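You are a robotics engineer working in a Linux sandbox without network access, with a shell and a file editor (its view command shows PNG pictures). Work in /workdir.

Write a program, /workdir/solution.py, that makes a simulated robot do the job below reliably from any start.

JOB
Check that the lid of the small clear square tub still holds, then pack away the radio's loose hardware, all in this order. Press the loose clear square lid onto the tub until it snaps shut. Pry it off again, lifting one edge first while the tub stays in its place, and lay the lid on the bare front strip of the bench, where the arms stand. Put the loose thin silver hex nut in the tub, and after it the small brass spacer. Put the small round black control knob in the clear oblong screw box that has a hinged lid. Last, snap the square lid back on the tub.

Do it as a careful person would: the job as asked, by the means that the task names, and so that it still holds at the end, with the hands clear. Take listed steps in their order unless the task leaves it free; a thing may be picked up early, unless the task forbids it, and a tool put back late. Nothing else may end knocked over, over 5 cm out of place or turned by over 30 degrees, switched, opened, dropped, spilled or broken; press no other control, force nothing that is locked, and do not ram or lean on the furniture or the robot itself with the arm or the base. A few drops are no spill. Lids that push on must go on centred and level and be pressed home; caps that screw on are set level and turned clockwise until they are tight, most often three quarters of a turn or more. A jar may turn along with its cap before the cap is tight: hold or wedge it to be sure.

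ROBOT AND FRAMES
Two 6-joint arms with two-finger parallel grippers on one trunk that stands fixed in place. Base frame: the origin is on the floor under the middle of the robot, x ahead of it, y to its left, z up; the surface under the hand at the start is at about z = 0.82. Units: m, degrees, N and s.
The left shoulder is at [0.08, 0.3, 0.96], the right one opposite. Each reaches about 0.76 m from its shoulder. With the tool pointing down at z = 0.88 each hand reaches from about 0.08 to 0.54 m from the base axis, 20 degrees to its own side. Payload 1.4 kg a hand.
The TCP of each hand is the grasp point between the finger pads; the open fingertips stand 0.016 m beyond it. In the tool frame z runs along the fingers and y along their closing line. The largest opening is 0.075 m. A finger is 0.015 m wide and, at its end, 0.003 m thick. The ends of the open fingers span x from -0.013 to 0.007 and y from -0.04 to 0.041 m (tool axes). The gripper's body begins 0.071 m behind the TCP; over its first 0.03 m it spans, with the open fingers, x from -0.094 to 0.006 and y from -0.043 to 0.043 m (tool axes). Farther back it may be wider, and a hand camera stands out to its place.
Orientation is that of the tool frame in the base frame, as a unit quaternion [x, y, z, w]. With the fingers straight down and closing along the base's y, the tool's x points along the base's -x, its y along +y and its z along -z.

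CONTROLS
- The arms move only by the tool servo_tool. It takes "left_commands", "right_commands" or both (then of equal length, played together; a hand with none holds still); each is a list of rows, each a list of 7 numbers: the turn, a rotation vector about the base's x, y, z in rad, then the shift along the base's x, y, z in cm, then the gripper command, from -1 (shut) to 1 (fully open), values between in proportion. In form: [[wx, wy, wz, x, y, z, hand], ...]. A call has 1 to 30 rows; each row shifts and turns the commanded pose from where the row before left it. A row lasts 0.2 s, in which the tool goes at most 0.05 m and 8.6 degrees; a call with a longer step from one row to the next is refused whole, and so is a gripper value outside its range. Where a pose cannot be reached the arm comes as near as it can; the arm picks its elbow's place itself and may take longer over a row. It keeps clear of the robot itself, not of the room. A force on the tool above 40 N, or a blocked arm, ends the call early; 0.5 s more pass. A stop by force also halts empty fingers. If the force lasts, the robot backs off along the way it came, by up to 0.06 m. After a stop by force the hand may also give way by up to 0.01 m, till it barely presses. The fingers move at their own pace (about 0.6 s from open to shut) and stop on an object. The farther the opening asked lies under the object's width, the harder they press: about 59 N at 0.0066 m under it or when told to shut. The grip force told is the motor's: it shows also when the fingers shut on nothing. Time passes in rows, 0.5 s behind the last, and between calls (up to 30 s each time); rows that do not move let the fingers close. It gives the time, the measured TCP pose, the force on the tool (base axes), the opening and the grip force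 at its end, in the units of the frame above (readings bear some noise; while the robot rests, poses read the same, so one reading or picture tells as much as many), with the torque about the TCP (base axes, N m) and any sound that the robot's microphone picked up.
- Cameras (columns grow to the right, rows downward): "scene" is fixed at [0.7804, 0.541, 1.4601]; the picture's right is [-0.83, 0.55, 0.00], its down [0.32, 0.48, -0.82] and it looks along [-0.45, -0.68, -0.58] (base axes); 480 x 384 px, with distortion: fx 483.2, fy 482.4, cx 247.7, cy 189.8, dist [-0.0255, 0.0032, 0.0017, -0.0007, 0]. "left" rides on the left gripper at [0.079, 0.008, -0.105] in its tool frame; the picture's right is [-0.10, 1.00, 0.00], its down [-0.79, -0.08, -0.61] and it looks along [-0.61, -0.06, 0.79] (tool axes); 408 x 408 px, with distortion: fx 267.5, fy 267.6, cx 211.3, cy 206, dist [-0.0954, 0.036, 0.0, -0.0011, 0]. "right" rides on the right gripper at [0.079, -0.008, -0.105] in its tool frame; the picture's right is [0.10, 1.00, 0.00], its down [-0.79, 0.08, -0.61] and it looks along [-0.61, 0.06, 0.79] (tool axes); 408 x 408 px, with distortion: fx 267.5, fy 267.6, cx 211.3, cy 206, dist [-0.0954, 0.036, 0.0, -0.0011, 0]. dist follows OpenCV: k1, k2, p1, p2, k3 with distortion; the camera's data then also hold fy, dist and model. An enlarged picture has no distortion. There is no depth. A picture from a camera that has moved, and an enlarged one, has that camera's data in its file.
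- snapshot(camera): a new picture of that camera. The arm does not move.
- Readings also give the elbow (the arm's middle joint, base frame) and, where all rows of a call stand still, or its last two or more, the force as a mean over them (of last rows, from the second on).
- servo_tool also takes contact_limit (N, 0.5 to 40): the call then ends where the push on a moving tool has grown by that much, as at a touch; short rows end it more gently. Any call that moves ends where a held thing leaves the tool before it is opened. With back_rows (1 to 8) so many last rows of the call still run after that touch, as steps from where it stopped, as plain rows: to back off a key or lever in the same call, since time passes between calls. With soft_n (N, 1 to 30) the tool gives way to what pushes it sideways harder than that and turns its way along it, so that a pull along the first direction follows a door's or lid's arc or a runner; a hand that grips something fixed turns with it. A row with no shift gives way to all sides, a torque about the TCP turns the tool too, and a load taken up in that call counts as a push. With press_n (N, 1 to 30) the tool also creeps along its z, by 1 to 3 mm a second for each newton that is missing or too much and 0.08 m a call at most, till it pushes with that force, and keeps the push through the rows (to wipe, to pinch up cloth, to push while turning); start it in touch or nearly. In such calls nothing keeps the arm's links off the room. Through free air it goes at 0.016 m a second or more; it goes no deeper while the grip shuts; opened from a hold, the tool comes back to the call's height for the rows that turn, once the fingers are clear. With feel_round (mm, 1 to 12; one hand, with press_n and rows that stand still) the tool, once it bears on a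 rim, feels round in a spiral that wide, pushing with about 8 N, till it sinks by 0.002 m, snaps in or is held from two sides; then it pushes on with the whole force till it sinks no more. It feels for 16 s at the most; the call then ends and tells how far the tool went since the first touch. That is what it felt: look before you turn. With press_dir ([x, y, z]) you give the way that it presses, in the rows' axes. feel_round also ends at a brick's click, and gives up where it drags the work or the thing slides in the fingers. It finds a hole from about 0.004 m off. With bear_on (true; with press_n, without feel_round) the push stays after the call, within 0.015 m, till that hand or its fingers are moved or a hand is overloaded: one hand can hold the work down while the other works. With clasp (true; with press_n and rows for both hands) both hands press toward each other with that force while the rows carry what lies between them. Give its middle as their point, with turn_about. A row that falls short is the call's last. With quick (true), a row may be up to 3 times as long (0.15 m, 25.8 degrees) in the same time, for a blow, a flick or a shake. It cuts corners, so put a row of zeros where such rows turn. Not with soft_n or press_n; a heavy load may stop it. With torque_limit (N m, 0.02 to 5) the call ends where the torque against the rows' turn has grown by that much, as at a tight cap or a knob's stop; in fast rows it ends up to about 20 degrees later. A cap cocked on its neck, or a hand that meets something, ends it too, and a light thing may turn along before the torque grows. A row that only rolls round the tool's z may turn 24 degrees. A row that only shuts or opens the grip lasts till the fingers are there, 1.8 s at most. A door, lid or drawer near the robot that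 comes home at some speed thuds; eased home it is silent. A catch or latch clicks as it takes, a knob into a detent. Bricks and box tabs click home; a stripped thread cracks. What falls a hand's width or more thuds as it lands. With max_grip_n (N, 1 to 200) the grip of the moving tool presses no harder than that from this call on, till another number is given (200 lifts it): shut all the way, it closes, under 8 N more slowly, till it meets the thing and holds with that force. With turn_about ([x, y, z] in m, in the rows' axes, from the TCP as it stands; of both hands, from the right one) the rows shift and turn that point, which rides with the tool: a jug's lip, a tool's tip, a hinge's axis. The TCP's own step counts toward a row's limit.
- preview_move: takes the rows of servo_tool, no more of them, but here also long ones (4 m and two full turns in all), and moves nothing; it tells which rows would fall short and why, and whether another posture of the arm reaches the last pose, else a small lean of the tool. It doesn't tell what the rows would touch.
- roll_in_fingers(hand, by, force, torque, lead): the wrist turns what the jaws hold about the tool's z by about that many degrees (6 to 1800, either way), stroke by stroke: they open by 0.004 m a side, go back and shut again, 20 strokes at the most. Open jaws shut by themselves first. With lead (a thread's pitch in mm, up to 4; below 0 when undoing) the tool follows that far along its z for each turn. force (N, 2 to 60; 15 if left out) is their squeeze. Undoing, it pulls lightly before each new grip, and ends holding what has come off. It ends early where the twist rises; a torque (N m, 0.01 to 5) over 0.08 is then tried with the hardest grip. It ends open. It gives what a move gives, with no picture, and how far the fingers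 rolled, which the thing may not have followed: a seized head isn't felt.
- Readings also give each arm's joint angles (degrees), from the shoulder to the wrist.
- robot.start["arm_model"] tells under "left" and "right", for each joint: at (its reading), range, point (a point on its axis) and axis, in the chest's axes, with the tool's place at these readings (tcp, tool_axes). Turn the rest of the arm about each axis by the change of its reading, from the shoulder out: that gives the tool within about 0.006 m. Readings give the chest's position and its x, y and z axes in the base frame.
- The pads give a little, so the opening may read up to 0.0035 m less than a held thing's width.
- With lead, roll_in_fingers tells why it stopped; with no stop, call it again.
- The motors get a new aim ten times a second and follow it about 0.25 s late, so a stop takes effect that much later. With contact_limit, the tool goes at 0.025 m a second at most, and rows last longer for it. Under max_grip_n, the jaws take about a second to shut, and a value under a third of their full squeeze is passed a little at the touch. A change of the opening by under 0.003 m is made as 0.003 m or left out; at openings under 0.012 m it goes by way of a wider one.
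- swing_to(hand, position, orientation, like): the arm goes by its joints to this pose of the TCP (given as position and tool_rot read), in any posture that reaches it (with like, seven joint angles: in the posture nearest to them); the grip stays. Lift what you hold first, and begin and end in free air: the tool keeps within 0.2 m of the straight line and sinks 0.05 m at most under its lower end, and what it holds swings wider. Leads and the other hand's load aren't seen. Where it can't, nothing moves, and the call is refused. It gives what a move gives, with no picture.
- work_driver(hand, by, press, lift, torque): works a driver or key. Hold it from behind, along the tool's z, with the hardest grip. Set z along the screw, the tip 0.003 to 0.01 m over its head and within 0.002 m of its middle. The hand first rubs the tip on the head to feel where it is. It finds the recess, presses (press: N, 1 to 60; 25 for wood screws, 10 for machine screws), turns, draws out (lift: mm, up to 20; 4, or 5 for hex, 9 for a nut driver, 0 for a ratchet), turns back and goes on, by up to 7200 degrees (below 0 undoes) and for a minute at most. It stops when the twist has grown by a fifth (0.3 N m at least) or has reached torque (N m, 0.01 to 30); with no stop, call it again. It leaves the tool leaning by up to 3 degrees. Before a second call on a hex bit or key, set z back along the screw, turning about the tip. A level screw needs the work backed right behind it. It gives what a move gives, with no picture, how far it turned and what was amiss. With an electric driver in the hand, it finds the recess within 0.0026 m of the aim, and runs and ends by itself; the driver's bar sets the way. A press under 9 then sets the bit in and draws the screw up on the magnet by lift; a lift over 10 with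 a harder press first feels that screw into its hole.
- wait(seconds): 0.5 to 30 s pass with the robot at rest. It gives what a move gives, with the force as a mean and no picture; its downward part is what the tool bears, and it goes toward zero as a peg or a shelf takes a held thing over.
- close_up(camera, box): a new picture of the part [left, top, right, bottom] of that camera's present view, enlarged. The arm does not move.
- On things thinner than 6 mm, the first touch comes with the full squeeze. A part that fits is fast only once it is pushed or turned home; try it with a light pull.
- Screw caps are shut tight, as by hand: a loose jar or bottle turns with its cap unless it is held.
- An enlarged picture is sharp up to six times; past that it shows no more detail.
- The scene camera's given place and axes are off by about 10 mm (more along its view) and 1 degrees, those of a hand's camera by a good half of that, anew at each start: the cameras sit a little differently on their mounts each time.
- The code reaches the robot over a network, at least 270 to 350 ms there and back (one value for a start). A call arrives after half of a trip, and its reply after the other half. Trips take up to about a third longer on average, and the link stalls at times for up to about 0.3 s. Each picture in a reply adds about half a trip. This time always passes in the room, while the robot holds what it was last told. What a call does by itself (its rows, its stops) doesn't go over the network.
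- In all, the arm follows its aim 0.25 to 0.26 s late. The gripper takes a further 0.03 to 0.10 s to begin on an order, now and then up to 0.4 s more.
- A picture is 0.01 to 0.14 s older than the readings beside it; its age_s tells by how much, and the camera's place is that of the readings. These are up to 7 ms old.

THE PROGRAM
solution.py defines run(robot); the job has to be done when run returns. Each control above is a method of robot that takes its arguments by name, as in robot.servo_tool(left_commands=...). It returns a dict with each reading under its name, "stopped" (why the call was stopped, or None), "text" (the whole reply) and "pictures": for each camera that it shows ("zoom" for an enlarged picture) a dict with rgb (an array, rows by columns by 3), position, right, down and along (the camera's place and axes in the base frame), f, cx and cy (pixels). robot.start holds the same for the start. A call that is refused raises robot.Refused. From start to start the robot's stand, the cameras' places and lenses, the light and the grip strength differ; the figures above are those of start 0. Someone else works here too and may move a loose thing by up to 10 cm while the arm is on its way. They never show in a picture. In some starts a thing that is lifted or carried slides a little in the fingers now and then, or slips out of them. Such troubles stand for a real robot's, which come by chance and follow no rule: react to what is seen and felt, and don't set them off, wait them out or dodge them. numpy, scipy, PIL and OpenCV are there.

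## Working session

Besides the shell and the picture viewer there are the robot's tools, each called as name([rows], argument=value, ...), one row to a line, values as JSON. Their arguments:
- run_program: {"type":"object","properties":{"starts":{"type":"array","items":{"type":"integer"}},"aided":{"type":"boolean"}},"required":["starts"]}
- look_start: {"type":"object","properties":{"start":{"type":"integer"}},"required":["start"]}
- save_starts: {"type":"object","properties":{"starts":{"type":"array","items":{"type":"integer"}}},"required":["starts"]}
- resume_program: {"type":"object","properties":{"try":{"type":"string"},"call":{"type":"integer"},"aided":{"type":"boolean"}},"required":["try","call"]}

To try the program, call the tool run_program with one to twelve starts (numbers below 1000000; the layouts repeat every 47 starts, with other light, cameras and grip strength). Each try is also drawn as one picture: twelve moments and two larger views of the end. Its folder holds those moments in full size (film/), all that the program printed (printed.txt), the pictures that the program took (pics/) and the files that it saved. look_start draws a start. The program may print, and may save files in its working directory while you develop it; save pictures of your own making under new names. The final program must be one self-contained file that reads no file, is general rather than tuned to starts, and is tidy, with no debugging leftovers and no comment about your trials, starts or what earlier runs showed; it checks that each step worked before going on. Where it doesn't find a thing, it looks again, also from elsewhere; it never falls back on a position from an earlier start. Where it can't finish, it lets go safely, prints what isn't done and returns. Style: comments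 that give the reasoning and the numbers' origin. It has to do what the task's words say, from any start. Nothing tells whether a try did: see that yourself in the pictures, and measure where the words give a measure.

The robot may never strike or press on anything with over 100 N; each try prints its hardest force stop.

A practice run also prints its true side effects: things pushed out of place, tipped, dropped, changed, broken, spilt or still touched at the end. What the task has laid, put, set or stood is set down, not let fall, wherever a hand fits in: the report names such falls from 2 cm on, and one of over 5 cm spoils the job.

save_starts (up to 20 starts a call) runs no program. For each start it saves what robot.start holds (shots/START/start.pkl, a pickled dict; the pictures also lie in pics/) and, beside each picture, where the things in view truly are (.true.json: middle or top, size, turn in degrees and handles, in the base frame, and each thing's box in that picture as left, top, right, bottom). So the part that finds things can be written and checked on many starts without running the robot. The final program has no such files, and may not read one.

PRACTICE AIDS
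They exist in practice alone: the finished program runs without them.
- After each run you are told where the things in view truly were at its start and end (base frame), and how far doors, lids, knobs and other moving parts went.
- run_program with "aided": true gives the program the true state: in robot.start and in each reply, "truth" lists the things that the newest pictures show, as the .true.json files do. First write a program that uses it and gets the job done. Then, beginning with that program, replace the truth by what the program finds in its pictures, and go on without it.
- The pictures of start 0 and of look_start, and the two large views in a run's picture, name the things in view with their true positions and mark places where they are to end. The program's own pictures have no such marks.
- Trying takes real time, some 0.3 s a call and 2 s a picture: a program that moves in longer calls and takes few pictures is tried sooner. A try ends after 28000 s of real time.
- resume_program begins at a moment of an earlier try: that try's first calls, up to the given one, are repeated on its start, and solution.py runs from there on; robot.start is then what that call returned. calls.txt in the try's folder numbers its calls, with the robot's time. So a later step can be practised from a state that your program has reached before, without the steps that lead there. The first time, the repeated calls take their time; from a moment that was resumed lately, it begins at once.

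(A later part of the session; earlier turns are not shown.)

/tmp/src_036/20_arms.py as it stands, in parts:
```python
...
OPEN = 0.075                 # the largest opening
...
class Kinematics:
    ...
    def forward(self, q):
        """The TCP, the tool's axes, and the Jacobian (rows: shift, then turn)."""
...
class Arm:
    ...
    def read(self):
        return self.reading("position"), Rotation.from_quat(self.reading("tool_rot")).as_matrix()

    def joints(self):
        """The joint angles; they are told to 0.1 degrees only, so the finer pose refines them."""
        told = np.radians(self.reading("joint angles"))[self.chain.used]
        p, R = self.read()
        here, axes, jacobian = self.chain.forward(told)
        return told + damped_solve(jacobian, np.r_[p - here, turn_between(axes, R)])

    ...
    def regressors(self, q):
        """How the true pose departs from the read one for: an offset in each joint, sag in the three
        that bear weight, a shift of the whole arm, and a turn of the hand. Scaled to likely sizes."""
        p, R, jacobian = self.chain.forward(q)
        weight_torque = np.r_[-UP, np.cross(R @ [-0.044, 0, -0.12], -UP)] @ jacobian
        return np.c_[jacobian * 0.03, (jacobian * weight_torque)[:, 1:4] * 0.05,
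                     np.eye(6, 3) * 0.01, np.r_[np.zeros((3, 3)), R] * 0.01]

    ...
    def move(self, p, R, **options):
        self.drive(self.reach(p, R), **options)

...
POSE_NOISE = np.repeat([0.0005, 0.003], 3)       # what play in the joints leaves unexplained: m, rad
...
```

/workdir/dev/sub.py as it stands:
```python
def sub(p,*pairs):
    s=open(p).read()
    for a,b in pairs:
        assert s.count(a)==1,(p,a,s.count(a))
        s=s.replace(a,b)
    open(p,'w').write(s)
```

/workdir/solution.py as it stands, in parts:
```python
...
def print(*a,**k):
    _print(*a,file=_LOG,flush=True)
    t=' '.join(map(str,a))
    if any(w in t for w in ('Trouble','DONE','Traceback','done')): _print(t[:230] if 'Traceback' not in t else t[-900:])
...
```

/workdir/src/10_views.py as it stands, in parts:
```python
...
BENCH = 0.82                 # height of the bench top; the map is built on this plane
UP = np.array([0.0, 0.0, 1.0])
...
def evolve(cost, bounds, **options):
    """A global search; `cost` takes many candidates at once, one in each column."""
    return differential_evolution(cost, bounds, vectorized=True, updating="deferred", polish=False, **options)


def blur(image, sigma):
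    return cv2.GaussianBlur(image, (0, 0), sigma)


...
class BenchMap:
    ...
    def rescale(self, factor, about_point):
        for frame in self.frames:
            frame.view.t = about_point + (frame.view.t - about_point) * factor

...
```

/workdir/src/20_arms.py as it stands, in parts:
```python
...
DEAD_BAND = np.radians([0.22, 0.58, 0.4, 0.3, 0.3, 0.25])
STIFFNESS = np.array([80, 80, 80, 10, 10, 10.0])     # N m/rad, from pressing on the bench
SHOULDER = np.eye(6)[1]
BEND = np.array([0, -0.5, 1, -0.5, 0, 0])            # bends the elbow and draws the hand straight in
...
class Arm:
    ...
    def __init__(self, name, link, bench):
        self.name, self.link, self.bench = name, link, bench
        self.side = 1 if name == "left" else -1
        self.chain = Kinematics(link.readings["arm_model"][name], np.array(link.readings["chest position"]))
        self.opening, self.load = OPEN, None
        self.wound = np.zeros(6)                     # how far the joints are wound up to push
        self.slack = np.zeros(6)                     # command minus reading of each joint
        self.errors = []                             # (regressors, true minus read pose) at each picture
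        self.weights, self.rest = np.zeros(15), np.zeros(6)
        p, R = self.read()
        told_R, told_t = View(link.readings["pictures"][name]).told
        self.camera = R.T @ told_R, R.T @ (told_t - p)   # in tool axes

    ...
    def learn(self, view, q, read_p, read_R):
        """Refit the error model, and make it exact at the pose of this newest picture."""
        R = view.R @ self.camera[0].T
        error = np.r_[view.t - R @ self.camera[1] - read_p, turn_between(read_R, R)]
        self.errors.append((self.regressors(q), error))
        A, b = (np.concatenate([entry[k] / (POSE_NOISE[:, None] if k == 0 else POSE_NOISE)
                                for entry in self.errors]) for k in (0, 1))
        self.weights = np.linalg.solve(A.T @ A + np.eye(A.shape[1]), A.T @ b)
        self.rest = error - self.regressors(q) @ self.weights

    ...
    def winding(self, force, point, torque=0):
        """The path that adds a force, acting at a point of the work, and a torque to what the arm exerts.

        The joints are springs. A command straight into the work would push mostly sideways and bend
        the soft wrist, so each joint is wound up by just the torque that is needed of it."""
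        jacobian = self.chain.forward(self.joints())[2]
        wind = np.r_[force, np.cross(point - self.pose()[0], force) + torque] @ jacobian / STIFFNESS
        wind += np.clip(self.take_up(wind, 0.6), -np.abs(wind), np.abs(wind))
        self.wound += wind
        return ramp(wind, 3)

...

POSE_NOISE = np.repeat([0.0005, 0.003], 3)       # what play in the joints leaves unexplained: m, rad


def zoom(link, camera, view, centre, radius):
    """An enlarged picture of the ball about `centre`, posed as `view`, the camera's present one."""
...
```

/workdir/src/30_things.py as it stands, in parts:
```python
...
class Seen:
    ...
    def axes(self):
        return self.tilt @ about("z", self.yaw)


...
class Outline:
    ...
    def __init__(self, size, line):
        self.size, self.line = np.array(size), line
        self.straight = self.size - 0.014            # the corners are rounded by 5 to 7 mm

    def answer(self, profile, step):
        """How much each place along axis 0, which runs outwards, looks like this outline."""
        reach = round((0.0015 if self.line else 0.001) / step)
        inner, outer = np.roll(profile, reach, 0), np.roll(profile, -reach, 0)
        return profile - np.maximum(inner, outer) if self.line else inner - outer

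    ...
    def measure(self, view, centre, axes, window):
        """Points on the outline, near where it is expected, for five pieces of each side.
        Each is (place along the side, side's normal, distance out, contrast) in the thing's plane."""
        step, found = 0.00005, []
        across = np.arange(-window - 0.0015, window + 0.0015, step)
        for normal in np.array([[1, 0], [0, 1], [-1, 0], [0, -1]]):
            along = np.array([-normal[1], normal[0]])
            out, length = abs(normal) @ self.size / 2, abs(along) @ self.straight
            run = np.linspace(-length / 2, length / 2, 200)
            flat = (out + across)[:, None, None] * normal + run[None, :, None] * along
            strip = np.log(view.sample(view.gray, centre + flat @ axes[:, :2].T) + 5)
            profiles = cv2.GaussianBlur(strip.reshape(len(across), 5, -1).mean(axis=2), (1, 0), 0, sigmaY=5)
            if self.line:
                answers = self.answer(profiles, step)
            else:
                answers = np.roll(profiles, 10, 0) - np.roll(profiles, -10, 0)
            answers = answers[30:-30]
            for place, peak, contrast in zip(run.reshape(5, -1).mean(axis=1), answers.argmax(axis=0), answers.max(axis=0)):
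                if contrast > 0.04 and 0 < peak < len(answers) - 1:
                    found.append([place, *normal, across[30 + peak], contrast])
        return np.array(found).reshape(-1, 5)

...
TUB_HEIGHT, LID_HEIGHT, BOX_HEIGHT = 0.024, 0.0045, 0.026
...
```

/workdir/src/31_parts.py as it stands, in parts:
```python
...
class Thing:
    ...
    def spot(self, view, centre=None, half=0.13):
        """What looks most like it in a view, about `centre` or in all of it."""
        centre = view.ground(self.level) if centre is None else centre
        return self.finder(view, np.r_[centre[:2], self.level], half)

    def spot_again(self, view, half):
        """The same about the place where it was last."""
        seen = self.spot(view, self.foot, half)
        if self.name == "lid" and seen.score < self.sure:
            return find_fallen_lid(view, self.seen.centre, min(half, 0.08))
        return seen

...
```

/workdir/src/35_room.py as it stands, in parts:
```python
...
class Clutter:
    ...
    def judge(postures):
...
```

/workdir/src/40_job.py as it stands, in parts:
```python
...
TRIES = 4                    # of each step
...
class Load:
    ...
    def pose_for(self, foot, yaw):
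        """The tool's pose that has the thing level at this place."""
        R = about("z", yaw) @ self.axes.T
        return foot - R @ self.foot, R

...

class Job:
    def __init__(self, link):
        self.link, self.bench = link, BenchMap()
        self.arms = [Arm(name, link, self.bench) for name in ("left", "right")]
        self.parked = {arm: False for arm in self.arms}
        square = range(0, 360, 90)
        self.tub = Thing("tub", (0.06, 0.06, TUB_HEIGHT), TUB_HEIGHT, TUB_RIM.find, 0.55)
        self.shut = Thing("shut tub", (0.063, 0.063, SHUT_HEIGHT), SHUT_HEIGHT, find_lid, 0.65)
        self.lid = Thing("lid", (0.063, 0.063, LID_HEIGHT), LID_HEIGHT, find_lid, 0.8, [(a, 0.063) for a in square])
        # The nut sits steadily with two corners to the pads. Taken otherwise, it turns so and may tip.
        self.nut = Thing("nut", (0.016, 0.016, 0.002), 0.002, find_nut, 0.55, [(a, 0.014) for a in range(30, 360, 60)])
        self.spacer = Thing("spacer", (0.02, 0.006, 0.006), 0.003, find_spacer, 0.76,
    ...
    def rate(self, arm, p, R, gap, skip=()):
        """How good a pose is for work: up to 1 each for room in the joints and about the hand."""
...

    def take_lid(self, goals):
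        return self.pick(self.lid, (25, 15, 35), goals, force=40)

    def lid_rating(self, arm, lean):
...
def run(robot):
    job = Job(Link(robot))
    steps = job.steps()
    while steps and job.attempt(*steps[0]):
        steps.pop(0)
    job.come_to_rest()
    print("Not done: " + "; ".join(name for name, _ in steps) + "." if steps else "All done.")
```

```bash
cd /workdir && sed -n 331,650p src/40_job.py; cat dev/log.py
```

```text
        return self.pick(self.lid, (25, 15, 35), goals, force=40)

    def lid_rating(self, arm, lean):
        """How well a hand at this lean could bring the lid to the tub."""
        point = self.tub.foot + UP * TUB_HEIGHT
        return max(self.rate(arm, pinch(point, R), R, OPEN, [self.tub])
                   for R in (tool_axes(self.tub.seen.yaw + yaw, lean) for yaw in range(0, 360, 90)))

    def way_into_tub(self, arm, lean):
        """The best rating, and the hand's axes, for reaching into the tub. Square to its walls, the
        fingers have most room. More lean gives more reach; 20 degrees more dip a part's end by 3 mm."""
        options = []
        for yaw, more in product(range(0, 360, 15), (0, 10, 20)):
            R = tool_axes(self.tub.seen.yaw + yaw, lean + more)
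            rating = self.rate(arm, pinch(self.tub.foot + UP * 0.004, R), R, 0.025, [self.tub])
            options.append((rating - abs(nearest_angle(yaw, 0, 90)) / 60 - more / 200, R))
        return max(options, key=lambda option: option[0])

    def over_tub(self, arm, lean):
        """Bring a hand over the tub, wherever that now stands. Returns the hand's axes."""
        for _ in range(TRIES):
            R = self.way_into_tub(arm, lean)[1]
            self.travel(arm, arm.reach(hover(self.tub.foot, R), R))
            if self.still_there(arm, self.tub):
                return R
        raise Failed("the tub cannot be made out from close by")

    def seen_in_tub(self, arm, part, lean):
        """Look for a part in the tub, and if it is not there, elsewhere. Tells whether it is in the tub."""
        arm.grip(OPEN)
        self.over_tub(arm, lean)
        seen = part.spot(arm.zoom(arm.look(), self.tub.foot, 0.04), self.tub.foot, 0.025)
        if seen.score > 0.75 * part.sure:            # there is no clutter in there to mistake for it
            part.seen = seen
        else:
            self.find(part)
        return self.tub.holds(part.foot)

    def place_in_tub(self, R, gap):
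        """The TCP for letting go over the tub's floor: fingers clear of the walls, parts apart."""
        axes, options = self.tub.seen.axes(), []
        for offset in product(np.arange(-0.012, 0.013, 0.003), repeat=2):
            # The floor is 1 mm thick and the hand comes to rest within 1.5 mm: 2 mm of fall are left.
            p = pinch(self.tub.foot + axes[:, :2] @ offset + UP * 0.0035, R)
            points = (hand_points(gap) @ R.T + p - self.tub.foot) @ axes
            free = 0.029 - np.abs(points[points[:, 2] < TUB_HEIGHT + 0.003, :2]).max()
            apart = min(np.linalg.norm(np.subtract(offset, other)) for other in self.taken or [(0, 0)])
            options.append((3 * min(free, 0.006) + apart, p))
        return max(options, key=lambda option: option[0])[1]

    def close_tub(self):
        """Take the lid and press it on the tub till it snaps."""
        if not self.snapped:
            arm = self.take_lid(self.lid_rating)
            for _ in range(3):
                # Two misses point to an error of sight, which would repeat: then try 1 mm aside, all round.
                self.press_on(arm, about("z", 135 * self.misses)[:, 0] * 0.001 * (self.misses > 1))
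                self.misses = 0 if self.snapped else self.misses + 1
                if self.snapped:
                    break
            else:
                raise Failed("the lid does not snap on")
            self.release(arm, OPEN)
            R = arm.pose()[1]
            arm.move(hover(self.tub.foot + UP * TUB_HEIGHT, R, 0.035), R)
            self.still_there(arm, self.shut)

    def measure_lid(self, arm):
        """Bring the lid's pose in the hand up to date. Returns the close picture, or None if it cannot."""
        view = arm.look()
        (p, R), load = arm.pose(), arm.load
        axes = R @ load.axes
        top = p + R @ load.foot + axes[:, 2] * LID_HEIGHT
        close = arm.zoom(view, top, 0.052)
        fit = fit_tilted_lid(close, top, axes, R[:, 1])
        if fit:
            arm.load = Load(self.lid, arm, fit[0] - fit[1][:, 2] * LID_HEIGHT, fit[1])
        return fit and close

    def press_on(self, arm, aside):
        """Centre the held lid over the tub and press."""
        def above(height):
            return arm.load.pose_for(self.tub.foot + aside + UP * (TUB_HEIGHT + height),
                                     nearest_angle(self.tub.seen.yaw, yaw, 90))

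        for _ in range(TRIES):
            yaw = max(self.tub.seen.yaw + np.arange(0, 360, 90),
                      key=lambda yaw: self.rate(arm, *arm.load.pose_for(self.tub.foot + UP * TUB_HEIGHT, yaw), OPEN, [self.tub]))
            p, R = above(0.025)
            self.travel(arm, arm.reach(p + np.cross(R[:, 1], UP) * 0.015, R))
            if self.still_there(arm, self.tub):
                break
        else:
            raise Failed("the tub cannot be made out from close by")
        # From here the tub's rim shows through the lid, so one picture measures both.
        for height in (0.012, 0.02):
            arm.move(*above(height), pace=0.01)
            close = self.measure_lid(arm)
            if close:
                break
        else:
            raise Failed("the lid sits askew in the fingers")
        seen = self.tub.spot(close, self.tub.foot, 0.004)
        if seen.score > 0.7:
            self.tub.seen = seen
        self.shut.seen = Seen(self.tub.foot + UP * SHUT_HEIGHT, self.tub.seen.yaw)
        arm.move(*above(0.003), pace=0.004)
        arm.settle(*above(0.002))
        arm.settle(*above(-0.0005), high=0.001)
        # It takes 11 to 16 N; a lid that has not snapped at 24 N stands on the rim.
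        with suppress(Failed):                       # the robot may end the push itself, as blocked
            for _ in range(6):
                home = self.snapped                  # one more push after the snap seats all round
                play({arm: arm.winding(-UP * 4, self.tub.foot + UP * TUB_HEIGHT)})
                if home or arm.pose()[0][2] < above(-0.022)[0][2]:
                    break
        play({arm: arm.unwinding()})

    def open_tub(self):
        """Pry the lid off and lay it on the front strip."""
        self.lay_down(self.pry() if self.snapped else self.take_lid(lambda arm, lean: 0))
        self.find(self.lid)
        if self.lid.foot[0] > self.front + 0.15 or self.tub.distance(self.lid.foot) < 0.035:
            raise Failed("the lid does not lie on the front strip")

    def plan_pry(self):
        """Which hand lifts and which holds, the heading from the holder to the lifter, and the side of it
        on which the lid's edge rises."""
        options = []
        for yaw, side, arms in product(nearest_angle(self.shut.seen.yaw, 90, 90) + np.array([0, 180]), (-1, 1),
                                       (self.arms, self.arms[::-1])):
            along, edge = self.pry_axes(yaw, side)
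            grips = pry_grips(self.shut, along, edge)
            score = min(self.rate(arm, *pose, OPEN, [self.tub, self.lid]) for arm, pose in zip(arms, grips))
            score += 0.05 * arms[0].side + 0.02 * self.swing_angle(arms[0], *grips[0], edge)
            options.append((score, *arms, yaw, side))
        best = max(options, key=lambda option: option[0])
        if best[0] == -np.inf:
            raise Failed("the two hands cannot both reach the tub")
        return best[1:]

    def pry_axes(self, yaw, side):
        along, edge, _ = about("z", nearest_angle(self.shut.seen.yaw, yaw, 90)).T
        return along, edge * side

    def swung(self, p, R, edge, degrees, rise):
        """The lifter's pose with the lid swung up about its far edge, and risen along its own normal."""
        hinge, spin = self.shut.foot + UP * TUB_HEIGHT - edge * 0.03, turn(np.cross(edge, UP) * np.radians(degrees))
        return hinge + spin @ (p - hinge + UP * rise), spin @ R

    def swing_angle(self, lifter, p, R, edge):
        """How far the lid can be swung up: 18 degrees, or less where the arm's reach ends before."""
        return next((degrees for degrees in (18, 14, 10, 6, 3)
                     if lifter.room(*self.swung(p, R, edge, degrees, 0.028)) > 10), 0)

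    def take_hold(self, lifter, holder, yaw, side):
        """Close one hand on the lid and the other on the tub."""
        poses = []
        for number, arm in enumerate((lifter, holder)):
            # Leaning as for its grip, a hand's camera would look along the bench, not at it.
            p, R = pry_grips(self.shut, *self.pry_axes(yaw, side))[number]
            ahead = np.cross(R[:, 1], UP)
            self.travel(arm, arm.reach_towards(p + UP * 0.055 - ahead * 0.005, tool_axes(heading(ahead), 25)),
                        alone=arm is lifter)
            there = self.still_there(arm, self.shut)
            self.tub.seen = Seen(self.shut.foot + UP * TUB_HEIGHT, self.shut.seen.yaw)
            if not there:
                raise Failed("the tub has been moved")
            # Each hand goes by its own sight of the lid, and waits where the other has room to look.
            p, R = pry_grips(self.shut, *self.pry_axes(yaw, side))[number]
            poses.append((p, R))
            arm.drive(arm.reach_towards(p + UP * 0.05 - ahead * (0.06 if arm is lifter else 0.03), R))
            arm.look()
        for arm, (p, R) in zip((lifter, holder), poses):
            arm.move(p - R[:, 2] * 0.025, R)
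            arm.move(p, R, pace=0.008)
            arm.settle(p, R, flat=0.001, high=0.001, degrees=1)
        # The lifter shuts first: the holder's slanted grip would tip a tub that stands free.
        lifter.grip(0.0, max_grip_n=200)
        holder.grip(0.0, max_grip_n=35)
        if min(lifter.gap(), holder.gap()) < 0.055:
            raise Failed("the fingers have not caught the tub")

    def pry(self):
        """One hand holds the tub while the other rolls the lid up about one edge. Returns the latter."""
        lifter, holder, yaw, side = self.plan_pry()
        self.take_hold(lifter, holder, yaw, side)
        load = Load(self.lid, lifter, self.shut.foot + UP * (SHUT_HEIGHT - LID_HEIGHT), self.shut.seen.axes())
        edge = self.pry_axes(yaw, side)[1]
        rim, axis = self.shut.foot + UP * TUB_HEIGHT + edge * 0.03, np.cross(edge, UP)
        # Equal and opposite twists leave the tub where it is. The lid lets go at about 1.2 N m;
        # if it has not at 1.4, its edge is pulled as well.
        for step in range(10):
            pull, twist = (UP * 3, axis * 0.05) if step > 6 else (UP * 0, axis * 0.2)
            with suppress(Failed):                   # the robot may end the call, as blocked, just as the lid pops
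                play({holder: holder.winding(-pull, rim, -twist), lifter: lifter.winding(pull, rim, twist)})
            if not self.snapped:
                break
            if min(lifter.gap(), holder.gap()) < 0.057:
                raise Failed("the fingers have slid off the tub")
        else:
            raise Failed("the lid does not come off")
        lifter.load = load
        # While both unwind, the lid swings up about the edge that is still on the rim.
        p, R = lifter.pose()
        angle = self.swing_angle(lifter, p, R, edge)
        swing = [lifter.reach(*self.swung(p, R, edge, angle * share, 0.003 * share)) - lifter.joints()
                 for share in ramp(1, 6)]
        play({holder: holder.unwinding(), lifter: lifter.unwinding() + swing})
        # The holder's upper pad leans over that edge, so it leaves first. Then the lid rises along
        # its own normal, which takes its skirt and the finger beside it away from the wall.
        holder.grip(OPEN)
        here, axes = holder.pose()
        holder.move(here - axes[:, 2] * 0.04, axes, pace=0.01)
        lifter.move(*self.swung(p, R, edge, angle, 0.028), pace=0.007)
        return lifter

    def pack(self, part):
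        """Put a small part on the tub's floor."""
        # One that has slipped out of the fingers near the tub may be in it already.
        nearer = self.arms[0] if self.tub.foot[1] > 0 else self.arms[1]
        if self.tub.distance(part.foot) > 0.02 or not self.seen_in_tub(nearer, part, 20):
            arm = self.pick(part, (10, 0, 20, 30, 40), lambda arm, lean: self.way_into_tub(arm, lean)[0])
            lean, opening = lean_of(arm.pose()[1]), max(arm.gap() + 0.007, 0.013)
            R = self.over_tub(arm, lean)
            p = self.place_in_tub(R, opening)
            arm.move(p + UP * 0.03, R)
            arm.settle(p + UP * 0.03, R, flat=0.002, high=0.004, degrees=2)
            arm.move(p, R, pace=0.006, once=True)
            arm.settle(p, R, flat=0.003, high=0.002, degrees=2, tries=3)
            self.check_load(arm)
            self.release(arm, opening)
            arm.move(p + UP * HOVER, R, pace=0.01)
            if not self.seen_in_tub(arm, part, lean):
                raise Failed(f"the {part.name} has not landed in the tub")
        self.taken.append(((part.foot - self.tub.foot) @ self.tub.seen.axes())[:2])
        self.loose.remove(part)

    def knob_in_box(self):
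        """Look whether the knob lies in the screw box; if not, find it."""
        self.park(*self.arms)
        place = self.box.foot + UP * 0.009
        before = min(self.behind, key=lambda view: np.linalg.norm(view.ground() - place))
        seen = find_newcomer(before, self.scene_view(place, 0.07), place, 0.05)
        if not (self.box.holds(seen.centre) and self.knob.accept(seen)):
            self.find(self.knob)
        return self.box.holds(self.knob.foot)

    def pack_knob(self):
        """Put the knob in the screw box, from as low as the hand can get."""
        knob, box = self.knob, self.box
        if box.distance(knob.foot) > 0.03 or not self.knob_in_box():
            # Held by its upper part, it stands out beyond the tips, which adds to the reach.
            # If only the wrong hand reaches the knob, it lays it on the front strip for the other one.
            falls = {arm: plan_drop(arm, np.array([0.002, 0, 0.013]), box, self.clutter)[1] for arm in self.arms}
            arm = self.pick(knob, (25, 15, 35, 45), lambda arm, lean: -20 * min(falls[arm], 0.2), above=0.004)
            for _ in range(TRIES):
                goal, fall = plan_drop(arm, arm.load.foot + arm.load.axes[:, 2] * 0.007, box, self.clutter)
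                if fall > 0.048:
                    raise Failed("the screw box is out of reach")
                # A long move may end 3 mm too far out, where the robot's own solver goes astray. So the
                # elbow stays bent till the hand is 0.11 m over its goal.
                self.travel(arm, goal - SHOULDER * np.radians(9) + BEND * np.radians(16))
                before = box.foot
                self.find(box)
                if np.linalg.norm(box.foot - before) < 0.005:
                    break
            else:
                raise Failed("the screw box does not stay in its place")
            arm.drive(goal - SHOULDER * np.radians(7) + BEND * np.radians(5), pace=0.008, once=True)
            arm.drive(goal - SHOULDER * np.radians(2), pace=0.008, once=True)
            arm.sink(goal)
            self.check_load(arm)
            if arm.pose()[0][2] - arm.pose_at(goal)[0][2] + fall > 0.05:
                raise Failed("the hand does not get low enough over the screw box")
            self.release(arm, 0.027)
            arm.drive(arm.joints() - SHOULDER * np.radians(9) + BEND * np.radians(6), pace=0.01, once=True)
            if not self.knob_in_box():
                raise Failed("the knob has not landed in the screw box")
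        self.loose.remove(knob)

    def steps(self):
        return [("look over the bench", self.survey),
                ("snap the lid on the tub", self.close_tub),
                ("pry the lid off and lay it on the front strip", self.open_tub),
                ("put the nut in the tub", lambda: self.pack(self.nut)),
                ("put the spacer in the tub", lambda: self.pack(self.spacer)),
                ("put the knob in the screw box", self.pack_knob),
                ("snap the lid back on the tub", self.close_tub)]

    def attempt(self, name, step):
        """Do a step, beginning anew after each mishap. Tells whether it got done."""
        for _ in range(TRIES):
            try:
                step()
                return True
            except (Failed, self.link.robot.Refused) as trouble:
                print(f"Trouble while trying to {name}: {trouble}.")
                self.come_to_rest()
        return False

    def come_to_rest(self):
        for _ in range(2):                           # a thing may slip while it is being laid down
            try:
                return self.let_go()
            except (Failed, self.link.robot.Refused) as trouble:
                print(f"Trouble while letting go: {trouble}.")


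def run(robot):
    job = Job(Link(robot))
    steps = job.steps()
    while steps and job.attempt(*steps[0]):
        steps.pop(0)
    job.come_to_rest()
    print("Not done: " + "; ".join(name for name, _ in steps) + "." if steps else "All done.")


# ================= dev harness
import pickle, time, traceback, os
np.set_printoptions(precision=1, suppress=True, linewidth=200)
_print=print; _LOG=open('log.txt','w')
def print(*a,**k):
    _print(*a,file=_LOG,flush=True)
    t=' '.join(map(str,a))
    if any(w in t for w in ('Trouble','DONE','Traceback','done')): _print(t[:230] if 'Traceback' not in t else t[-900:])
REC=[]; TRUTH={}; T0=time.time(); LINK=[None]
NAMES={'tub':'clear nut tub','shut tub':'clear tub lid','lid':'clear tub lid','nut':'thin hex nut','spacer':'brass spacer','knob':'spare control knob','screw box':'clear screw box'}
def now(): l=LINK[0]; return f"#{l.count} {l.readings['time_s']:.0f}s"
def rec(tag,view,**k):
    REC.append(dict(tag=f"{LINK[0].count}{tag}",rgb=view.rgb.astype(np.uint8),K=view.K,dist=view.dist,R=view.R.copy(),t=view.t.copy(),told=view.told,truth=dict(TRUTH),**k))
def tr(name):
    t=TRUTH.get(NAMES[name]); return f"[true {np.array(t['centre'])*1e3} y{t.get('yaw')} t{t.get('tilt')} z{t.get('foot_top_z')}]" if t else ''
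_call=Link.call
def call(s,name,**k):
    r=_call(s,name,**k); s.count=getattr(s,'count',0)+1
    for t in r.get('truth') or []: TRUTH[t['name']]=t
    if r.get('heard'): print('  ',now(),'HEARD',r['heard'])
    if r.get('stopped'): print('  ',now(),'STOPPED',r['stopped'])
    for line in r.get('text','').split('\n'):
        if any(w in line.lower() for w in ('short','reach','slid','left the')): print('   text:',line[:200])
    return r
Link.call=call; Link.count=0
def wrap(cls,name,before=None,after=None):
    f=getattr(cls,name) if cls else globals()[name]
    def g(*a,**k):
        if before: before(*a,**k)
        r=f(*a,**k)
        if after: after(r,*a,**k)
        return r
    g.__name__=name
    if cls: setattr(cls,name,g)
    else: globals()[name]=g
def rel(a,p,R):
    m=-a.miss(p,R); return f"{m[:3]*1e3} {np.degrees(m[3:])}"
def pose(a):
    p,R=a.pose(); return f"{a.name[0]} {p*1e3} h{heading(np.cross(R[:,1],UP)):.0f} l{np.degrees(np.arccos(-R[2,2])):.0f} tip{(p[2]+min((R@[s*TIP_HALF,0,TIP])[2] for s in(-1,1))-BENCH)*1e3:.1f}"
def a_look(v,a): rec('look'+a.name[0],v); (not v.located) and print('  ',now(),'NOT LOCATED',pose(a))
wrap(Arm,'look',after=a_look)
wrap(None,'zoom',after=lambda v,link,cam,*a:rec('zoom'+cam[0],v))
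wrap(Arm,'snapshot')
wrap(Thing,'accept',after=lambda ok,t,s:print('  ',now(),'see',t.name,'ok' if ok else 'NO',f"{s.score:.2f} {s.centre*1e3} y{s.yaw:.1f} rise{s.rise[2]*1e3:.1f}",tr(t.name)))
wrap(Arm,'settle',after=lambda ok,a,p,R,**k:print('  ',now(),'settle',a.name[0],bool(ok),rel(a,p,R)))
wrap(Arm,'grip',after=lambda r,a,o,**k:o<.07 and print('  ',now(),f'grip {o*1e3:.0f} gap {a.gap()*1e3:.1f}',pose(a),'F',a.reading('wrist_force')))
def peek(*names):
    if TRUTH and JOB[0].scene: JOB[0].scene_view(JOB[0].tub.foot,.08); return ' '.join(tr(n) for n in names)
    return ''
wrap(Job,'travel',after=lambda r,j,a,q,**k:k.get('alone',True) and print('  ',now(),'at',pose(a),'miss',rel(a,*a.pose_at(q))))
wrap(Job,'choose_grip',after=lambda r,j,t,*a:print('  ',now(),'grip plan',t.name,r[0].name,r[1:]))
wrap(Job,'find',before=lambda j,t:print('  ',now(),'FIND',t.name))
wrap(Job,'measure_lid',before=lambda j,a:setattr(a,'_l',a.load),after=lambda r,j,a:print('  ',now(),'lid in hand moved' if r else 'LID FIT FAILED',(a.load.foot-a._l.foot)*1e3,np.degrees(turn_between(a._l.axes,a.load.axes)),'est',(a.pose()[0]+a.pose()[1]@a.load.foot)*1e3,tr('lid')))
wrap(BenchMap,'rescale',before=lambda b,f,p:print('   rescale %.4f'%f,len(b.frames)))
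wrap(None,'plan_drop',after=lambda r,a,k,*x:print('  ',now(),'drop plan',a.name,k*1e3,r[0] is not None and ('fall %.0f'%(r[1]*1e3),(a.pose_at(r[0])[0]+a.pose_at(r[0])[1]@k)*1e3,np.degrees(r[0]))))
def b_release(j,a,o):
    if a.load and TRUTH and PEEK:
        p,R=a.pose(); c=p+R@(a.load.foot+a.load.axes[:,2]*a.load.thing.size[2]/2); j.scene_view(c,.08); print('  ',now(),'release',a.load.thing.name,'est',c*1e3,tr(a.load.thing.name))
wrap(Job,'release',before=b_release)
class _P(pickle.Pickler):
    def persistent_id(s,o):
        if o is s.robot: return 'robot'
        if isinstance(o,dict) and 'pictures' in o: return 'readings'
        n=getattr(o,'__name__',None)
        if callable(o) and n and globals().get(n) is o and getattr(o,'__module__','')==Link.__module__: return 'c:'+n
class _U(pickle.Unpickler):
    def persistent_load(s,k): return s.robot if k=='robot' else s.robot.start if k=='readings' else globals()[k[2:]]
View.__getstate__=lambda s:{k:(np.zeros(v.shape,np.uint8) if k=='gray' else v) for k,v in s.__dict__.items() if k!='rgb'}
JOB=[None]; SKIP=(); HEARD=''; PEEK=True; RESUME=None; STOP=99
def run(robot):
    first=0
    if RESUME:
        u=_U(open(RESUME,'rb')); u.robot=robot; job,first=u.load(); [setattr(a,'slack',np.clip(a.slack,-2*DEAD_BAND,2*DEAD_BAND)) for a in job.arms]; job.link.heard+=HEARD; TRUTH.update({t['name']:t for t in robot.start.get('truth') or []})
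    else: job=Job(Link(robot))
    LINK[0]=job.link; JOB[0]=job; left=[]
    try:
        steps=job.steps()
        for i in range(first,min(STOP,len(steps))):
            if i in SKIP: continue
            print(now(),'=== STEP',i,steps[i][0],'real %.0f'%(time.time()-T0))
            if i:
                with open(f's{i}.ck','wb') as f: p=_P(f,4); p.robot=robot; p.dump((job,i))
            if not job.attempt(*steps[i]): left=steps[i:]; break
            if i==0: print('   front',job.front)
        job.come_to_rest()
        print(now(),'NOT DONE' if left else 'ALL DONE','real %.0f'%(time.time()-T0))
    except Exception: print(traceback.format_exc())
    finally:
        for r in REC: r['rgb']=cv2.imencode('.png',r['rgb'])[1]
        pickle.dump(dict(rec=REC,fr=FR),open('rec.pkl','wb'))
MOVES=False; FR=[]
def b_play(m,**k):
    for a in m: a._w=getattr(a,'_w0',np.zeros(6))
def a_play(r,m,**k):
    if any(a.wound.any() or a._w.any() for a in m):
        print('  ',now(),'push',' | '.join(f"{pose(a)} F{a.reading('wrist_force')} T{a.reading('wrist_torque')*10} g{a.gap()*1e3:.1f}" for a in m), peek('tub','lid') if PEEK and not any(a.wound.any() for a in m) else '')
    for a in m: a._w0=a.wound.copy()
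wrap(None,'play',before=b_play,after=a_play)
def b_move(a,q,**k): a._m=(a.pose()[0],LINK[0].count)
def a_move(r,a,q,**k):
    p,R=a.pose_at(q); m=-a.miss(p,R)[:3]*1e3; n=LINK[0].count-a._m[1]
    if MOVES or (n>1 or np.abs(m).max()>5) and not k.get('once'): print('  ',now(),'move',a.name[0],n,(p-a._m[0])*1e3,'miss',m,'F',a.reading('wrist_force'),*(('q',np.degrees(a.joints()),'told',a.reading('joint angles')) if MOVES>1 else ()))
wrap(Arm,'drive',before=b_move,after=a_move)
wrap(Arm,'sink',after=lambda r,a,q:print('  ',now(),'sink',rel(a,*a.pose_at(q)),'q',np.degrees(a.joints()),'slack',np.degrees(a.slack)))
wrap(Job,'seen_in_tub',after=lambda r,j,a,p,l:print('  ',now(),'in tub',p.name,r,f"{p.seen.score:.2f}",p.foot*1e3,tr(p.name)))
wrap(Job,'swing_angle',after=lambda r,j,a,*k:a.load and print('  ',now(),'swing',r))
```

```bash
cd /workdir && cp -r src /tmp/src_039 && awk 'length>118 {print FILENAME":"FNR": "length": "$0}' src/*.py; echo; grep -n -i -E "trial|start|earlier|run |many|median|mean over" src/*.py; cat dev/sub.py; python3 -m pyflakes --version 2>/dev/null
```

```text
src/20_arms.py:322: 122:             ahead = np.r_[np.linalg.lstsq(self.chain.forward(self.joints())[2][:3, :2], miss, rcond=None)[0], np.zeros(4)]
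src/30_things.py:46: 124:                     edge = np.clip(self.answer(cv2.blur(image[::sign], (7, 1)), step) / (0.1 if self.line else 0.16), -1, 1)
src/30_things.py:75: 123:             for place, peak, contrast in zip(run.reshape(5, -1).mean(axis=1), answers.argmax(axis=0), answers.max(axis=0)):
src/31_parts.py:26: 119:     found = min((evolve(misfit, bounds, strategy="rand1bin", popsize=20, maxiter=300, seed=seed) for seed in range(2)),
src/35_room.py:92: 119:         return np.maximum(fall, 0.015) + 2 * np.maximum(fall - 0.04, 0) - spare, np.maximum(short, 0).sum(axis=1), fall
src/35_room.py:97: 119:     found = [evolve(lambda q: np.dot([1, 8, 0], judge(q)), [*bounds, roll], popsize=10, maxiter=150, seed=0, tol=0.002)
src/40_job.py:51: 119:         return self.foot + np.array(list(product((-0.5, 0, 0.5), (-0.5, 0, 0.5), [0]))) * self.thing.size @ self.axes.T
src/40_job.py:64: 119:         self.nut = Thing("nut", (0.016, 0.016, 0.002), 0.002, find_nut, 0.55, [(a, 0.014) for a in range(30, 360, 60)])
src/40_job.py:67: 121:         self.knob = Thing("knob", (0.017, 0.017, 0.014), 0.007, find_knob, 0.78, [(a, 0.017) for a in range(0, 360, 20)])
src/40_job.py:114: 128:             sights = sorted(((thing.spot(view), arm, pose) for arm, pose, view, *_ in shots), key=lambda sight: -sight[0].score)
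src/40_job.py:120: 122:                     return self.bench.rescale(1 - seen.rise[2] / (view.t[2] - thing.level), np.r_[seen.centre[:2], BENCH])
src/40_job.py:418: 129:                       key=lambda yaw: self.rate(arm, *arm.load.pose_for(self.tub.foot + UP * TUB_HEIGHT, yaw), OPEN, [self.tub]))

src/10_views.py:51:    """A global search; `cost` takes many candidates at once, one in each column."""
src/10_views.py:99:    """Points of a level square patch about `centre`: columns run along x, rows along y."""
src/20_arms.py:8:# How far friction keeps each joint behind its command: the median over many moves.
src/20_arms.py:27:        self.robot, self.readings, self.heard = robot, robot.start, ""
src/20_arms.py:38:    """One arm's chain as robot.start describes it. Angles are in rad."""
src/20_arms.py:74:    def many(self, postures):
src/20_arms.py:201:        # The outline ends at this corner of a finger: the mean over many mounts of the camera.
src/20_arms.py:216:        poses = list(zip(*self.chain.many(self.joints() + self.slack + np.r_[np.zeros((1, 6)), path])))
src/20_arms.py:222:        """What each joint's command must gain before that joint starts to move towards `ahead`."""
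src/20_arms.py:248:            start = self.joints()
src/20_arms.py:249:            ahead = goal - start
src/20_arms.py:258:            slid = np.sign(ahead) * (self.joints() - start) > np.radians(0.5)
src/30_things.py:66:            run = np.linspace(-length / 2, length / 2, 200)
src/31_parts.py:99:    yellow -= np.median(yellow[blue > np.log(6)]) if blue.max() > np.log(6) else 0
src/31_parts.py:107:    around = cv2.medianBlur(np.uint8(top * 40), 121) / 40
src/31_parts.py:118:    return Seen(np.median(grid[darker], axis=0), score=1) if darker.sum() > 400 else Seen(centre)
src/35_room.py:33:    ground = (light > -0.65) & (blur(light, 2) < 0.3) & (green < np.median(green) + 0.08)
src/35_room.py:78:        p, R = arm.chain.many(postures.T)
def sub(p,*pairs):
    s=open(p).read()
    for a,b in pairs:
        assert s.count(a)==1,(p,a,s.count(a))
        s=s.replace(a,b)
    open(p,'w').write(s)
```

```bash
cd /workdir && cat > /tmp/tidy.py <<'EOF'
import sys; sys.path.insert(0,'dev')
from sub import sub
s=open('src/10_views.py').read()
doc='''"""Snap a square tub shut, pry it open, pack a nut, a spacer and a knob, and snap the tub shut again.

The lid snaps on only if it is centred to 1.5 mm, while the arms' readings are off by more than that.
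So the hand cameras first map the speckle of the bench. Each later picture is posed against that map,
which gives both the things' places and the hand's true pose. Things are found by their shapes, anew
just before each touch; each step is checked by sight, sound or the fingers' opening, and begun again
after a mishap.

Units are m, degrees, N and s unless a comment says otherwise. The things' sizes and contrasts, and
the arms' friction and stiffness, are measured ones. The hand's main sizes are from its description.
"""
'''
assert not s.startswith('"""')
open('src/10_views.py','w').write(doc+s)

sub('src/20_arms.py',
("# How far friction keeps each joint behind its command: the median over many moves.\n",
 "# How far friction keeps each joint behind its command, as the readings show it after a move.\n"),
("10.0])     # N m/rad, from pressing on the bench\n",
 "10.0])     # N m/rad: each joint's torque over its give in a push\n"
 "POSE_NOISE = np.repeat([0.0005, 0.003], 3)           # what play in the joints leaves unexplained: m, rad\n"),
("POSE_NOISE = np.repeat([0.0005, 0.003], 3)       # what play in the joints leaves unexplained: m, rad\n\n\n",""),
("""        self.robot, self.readings, self.heard = robot, robot.start, ""
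""","""        self.robot, self.readings, self.heard = robot, robot.start, ""
        # What may end a step early. The last three come of a picture that shows nothing of use.
        self.troubles = Failed, robot.Refused, ValueError, IndexError, cv2.error
"""),
("""        self.errors.append((self.regressors(q), error))
        A, b = (np.concatenate([entry[k] / (POSE_NOISE[:, None] if k == 0 else POSE_NOISE)
                                for entry in self.errors]) for k in (0, 1))
""","""        self.errors.append((self.regressors(q) / POSE_NOISE[:, None], error / POSE_NOISE))
        A, b = map(np.concatenate, zip(*self.errors))
"""),
("# (regressors, true minus read pose) at each picture","# (regressors, true minus read pose) of each picture"),
("        # The outline ends at this corner of a finger: the mean over many mounts of the camera.\n",
 "        # Seen from the camera's side, a finger's outline ends at this corner of its tip.\n"),
("""            ahead = np.r_[np.linalg.lstsq(self.chain.forward(self.joints())[2][:3, :2], miss, rcond=None)[0], np.zeros(4)]
""","""            jacobian = self.chain.forward(self.joints())[2]
            ahead = np.r_[np.linalg.lstsq(jacobian[:3, :2], miss, rcond=None)[0], np.zeros(4)]
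"""))

sub('src/30_things.py',
("""        self.straight = self.size - 0.014            # the corners are rounded by 5 to 7 mm
""","""        self.straight = self.size - 0.014            # the corners are rounded by 5 to 7 mm
        self.contrast = 0.1 if line else 0.16        # as it usually shows, in log brightness
"""),
("""edge = np.clip(self.answer(cv2.blur(image[::sign], (7, 1)), step) / (0.1 if self.line else 0.16), -1, 1)""",
 """edge = np.clip(self.answer(cv2.blur(image[::sign], (7, 1)), step) / self.contrast, -1, 1)"""),
("""            answers = answers[30:-30]
            for place, peak, contrast in zip(run.reshape(5, -1).mean(axis=1), answers.argmax(axis=0), answers.max(axis=0)):
""","""            answers, places = answers[30:-30], run.reshape(5, -1).mean(axis=1)
            for place, peak, contrast in zip(places, answers.argmax(axis=0), answers.max(axis=0)):
"""))

sub('src/31_parts.py',
("""    found = min((evolve(misfit, bounds, strategy="rand1bin", popsize=20, maxiter=300, seed=seed) for seed in range(2)),
                key=lambda result: result.fun)
""","""    results = [evolve(misfit, bounds, strategy="rand1bin", popsize=20, maxiter=300, seed=seed) for seed in (0, 1)]
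    found = min(results, key=lambda result: result.fun)
"""),
("""        if self.name == "lid" and seen.score < self.sure:""","""        if self.finder is find_lid and self.grips and seen.score < self.sure:"""),
('''        """The same about the place where it was last."""''','''        """The same about the place where it was last. A loose lid may lie there aslant."""'''))

sub('src/35_room.py',
("""        return np.maximum(fall, 0.015) + 2 * np.maximum(fall - 0.04, 0) - spare, np.maximum(short, 0).sum(axis=1), fall
""","""        cost = np.maximum(fall, 0.015) + 2 * np.maximum(fall - 0.04, 0) - spare
        return cost, np.maximum(short, 0).sum(axis=1), fall
"""),
("""    found = [evolve(lambda q: np.dot([1, 8, 0], judge(q)), [*bounds, roll], popsize=10, maxiter=150, seed=0, tol=0.002)
             for roll in zip(rolls, rolls[1:])]
""","""    found = [evolve(lambda q: np.dot([1, 8, 0], judge(q)), [*bounds, roll], popsize=10, maxiter=150, tol=0.002,
                    seed=0) for roll in zip(rolls, rolls[1:])]
"""))

sub('src/40_job.py',
("""        return self.foot + np.array(list(product((-0.5, 0, 0.5), (-0.5, 0, 0.5), [0]))) * self.thing.size @ self.axes.T
""","""        \"\"\"Points on its underside, in tool axes.\"\"\"
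        shares = np.array(list(product((-0.5, 0, 0.5), (-0.5, 0, 0.5), [0])))
        return self.foot + shares * self.thing.size @ self.axes.T
"""),
("""0.002, find_nut, 0.55, [(a, 0.014) for a in range(30, 360, 60)])""",
 """0.002, find_nut, 0.55,
                         [(a, 0.014) for a in range(30, 360, 60)])"""),
("""0.007, find_knob, 0.78, [(a, 0.017) for a in range(0, 360, 20)])""",
 """0.007, find_knob, 0.78,
                          [(a, 0.017) for a in range(0, 360, 20)])"""),
("""            sights = sorted(((thing.spot(view), arm, pose) for arm, pose, view, *_ in shots), key=lambda sight: -sight[0].score)
            for seen, arm, pose in sights[:2]:
""","""            sights = [(thing.spot(view), arm, pose) for arm, pose, view, *_ in shots]
            for seen, arm, pose in sorted(sights, key=lambda sight: -sight[0].score)[:2]:
"""),
("""                    return self.bench.rescale(1 - seen.rise[2] / (view.t[2] - thing.level), np.r_[seen.centre[:2], BENCH])
""","""                    factor = 1 - seen.rise[2] / (view.t[2] - thing.level)
                    return self.bench.rescale(factor, np.r_[seen.centre[:2], BENCH])
"""),
("""        for _ in range(TRIES):
            yaw = max(self.tub.seen.yaw + np.arange(0, 360, 90),
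                      key=lambda yaw: self.rate(arm, *arm.load.pose_for(self.tub.foot + UP * TUB_HEIGHT, yaw), OPEN, [self.tub]))
""","""        def rating(yaw):
            return self.rate(arm, *arm.load.pose_for(self.tub.foot + UP * TUB_HEIGHT, yaw), OPEN, [self.tub])

        for _ in range(TRIES):
            yaw = max(self.tub.seen.yaw + np.arange(0, 360, 90), key=rating)
"""),
("""            except (Failed, self.link.robot.Refused) as trouble:
                print(f"Trouble while trying""","""            except self.link.troubles as trouble:
                print(f"Trouble while trying"""),
("""            except (Failed, self.link.robot.Refused) as trouble:
                print(f"Trouble while letting""","""            except self.link.troubles as trouble:
                print(f"Trouble while letting"""),
("""class Job:
    def __init__""",'''class Job:
    """The steps of the job, with what is known of the bench and the things on it."""

    def __init__'''),
("""    def take_lid(self, goals):
""",'''    def take_lid(self, goals):
        """Leaning by about 25 degrees, the hand's camera sees the whole lid between the fingers."""
'''))
EOF
python3 /tmp/tidy.py && ./mk.sh final && awk 'length>118' solution.py; wc -l solution.py; grep -n -E "open\(|pickle|truth|np\.load|imread|imwrite|print\(" solution.py; python3 - <<'EOF'
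import ast,re
src=open('/workdir/solution.py').read()
t=ast.parse(src)
names=set()
for n in ast.walk(t):
    if isinstance(n,(ast.FunctionDef,ast.ClassDef)): names.add(n.name)
for n in t.body:
    if isinstance(n,ast.Assign):
        for x in ast.walk(n.targets[0]):
            if isinstance(x,ast.Name): names.add(x.id)
    if isinstance(n,(ast.Import,ast.ImportFrom)):
        for a in n.names: names.add(a.asname or a.name)
print([n for n in names if len(re.findall(r'\b'+n+r'\b',src))<2])
EOF
```

```text
1643 solution.py
1625:                print(f"Trouble while trying to {name}: {trouble}.")
1634:                print(f"Trouble while letting go: {trouble}.")
1643:    print("Not done: " + "; ".join(name for name, _ in steps) + "." if steps else "All done.")
[]
```

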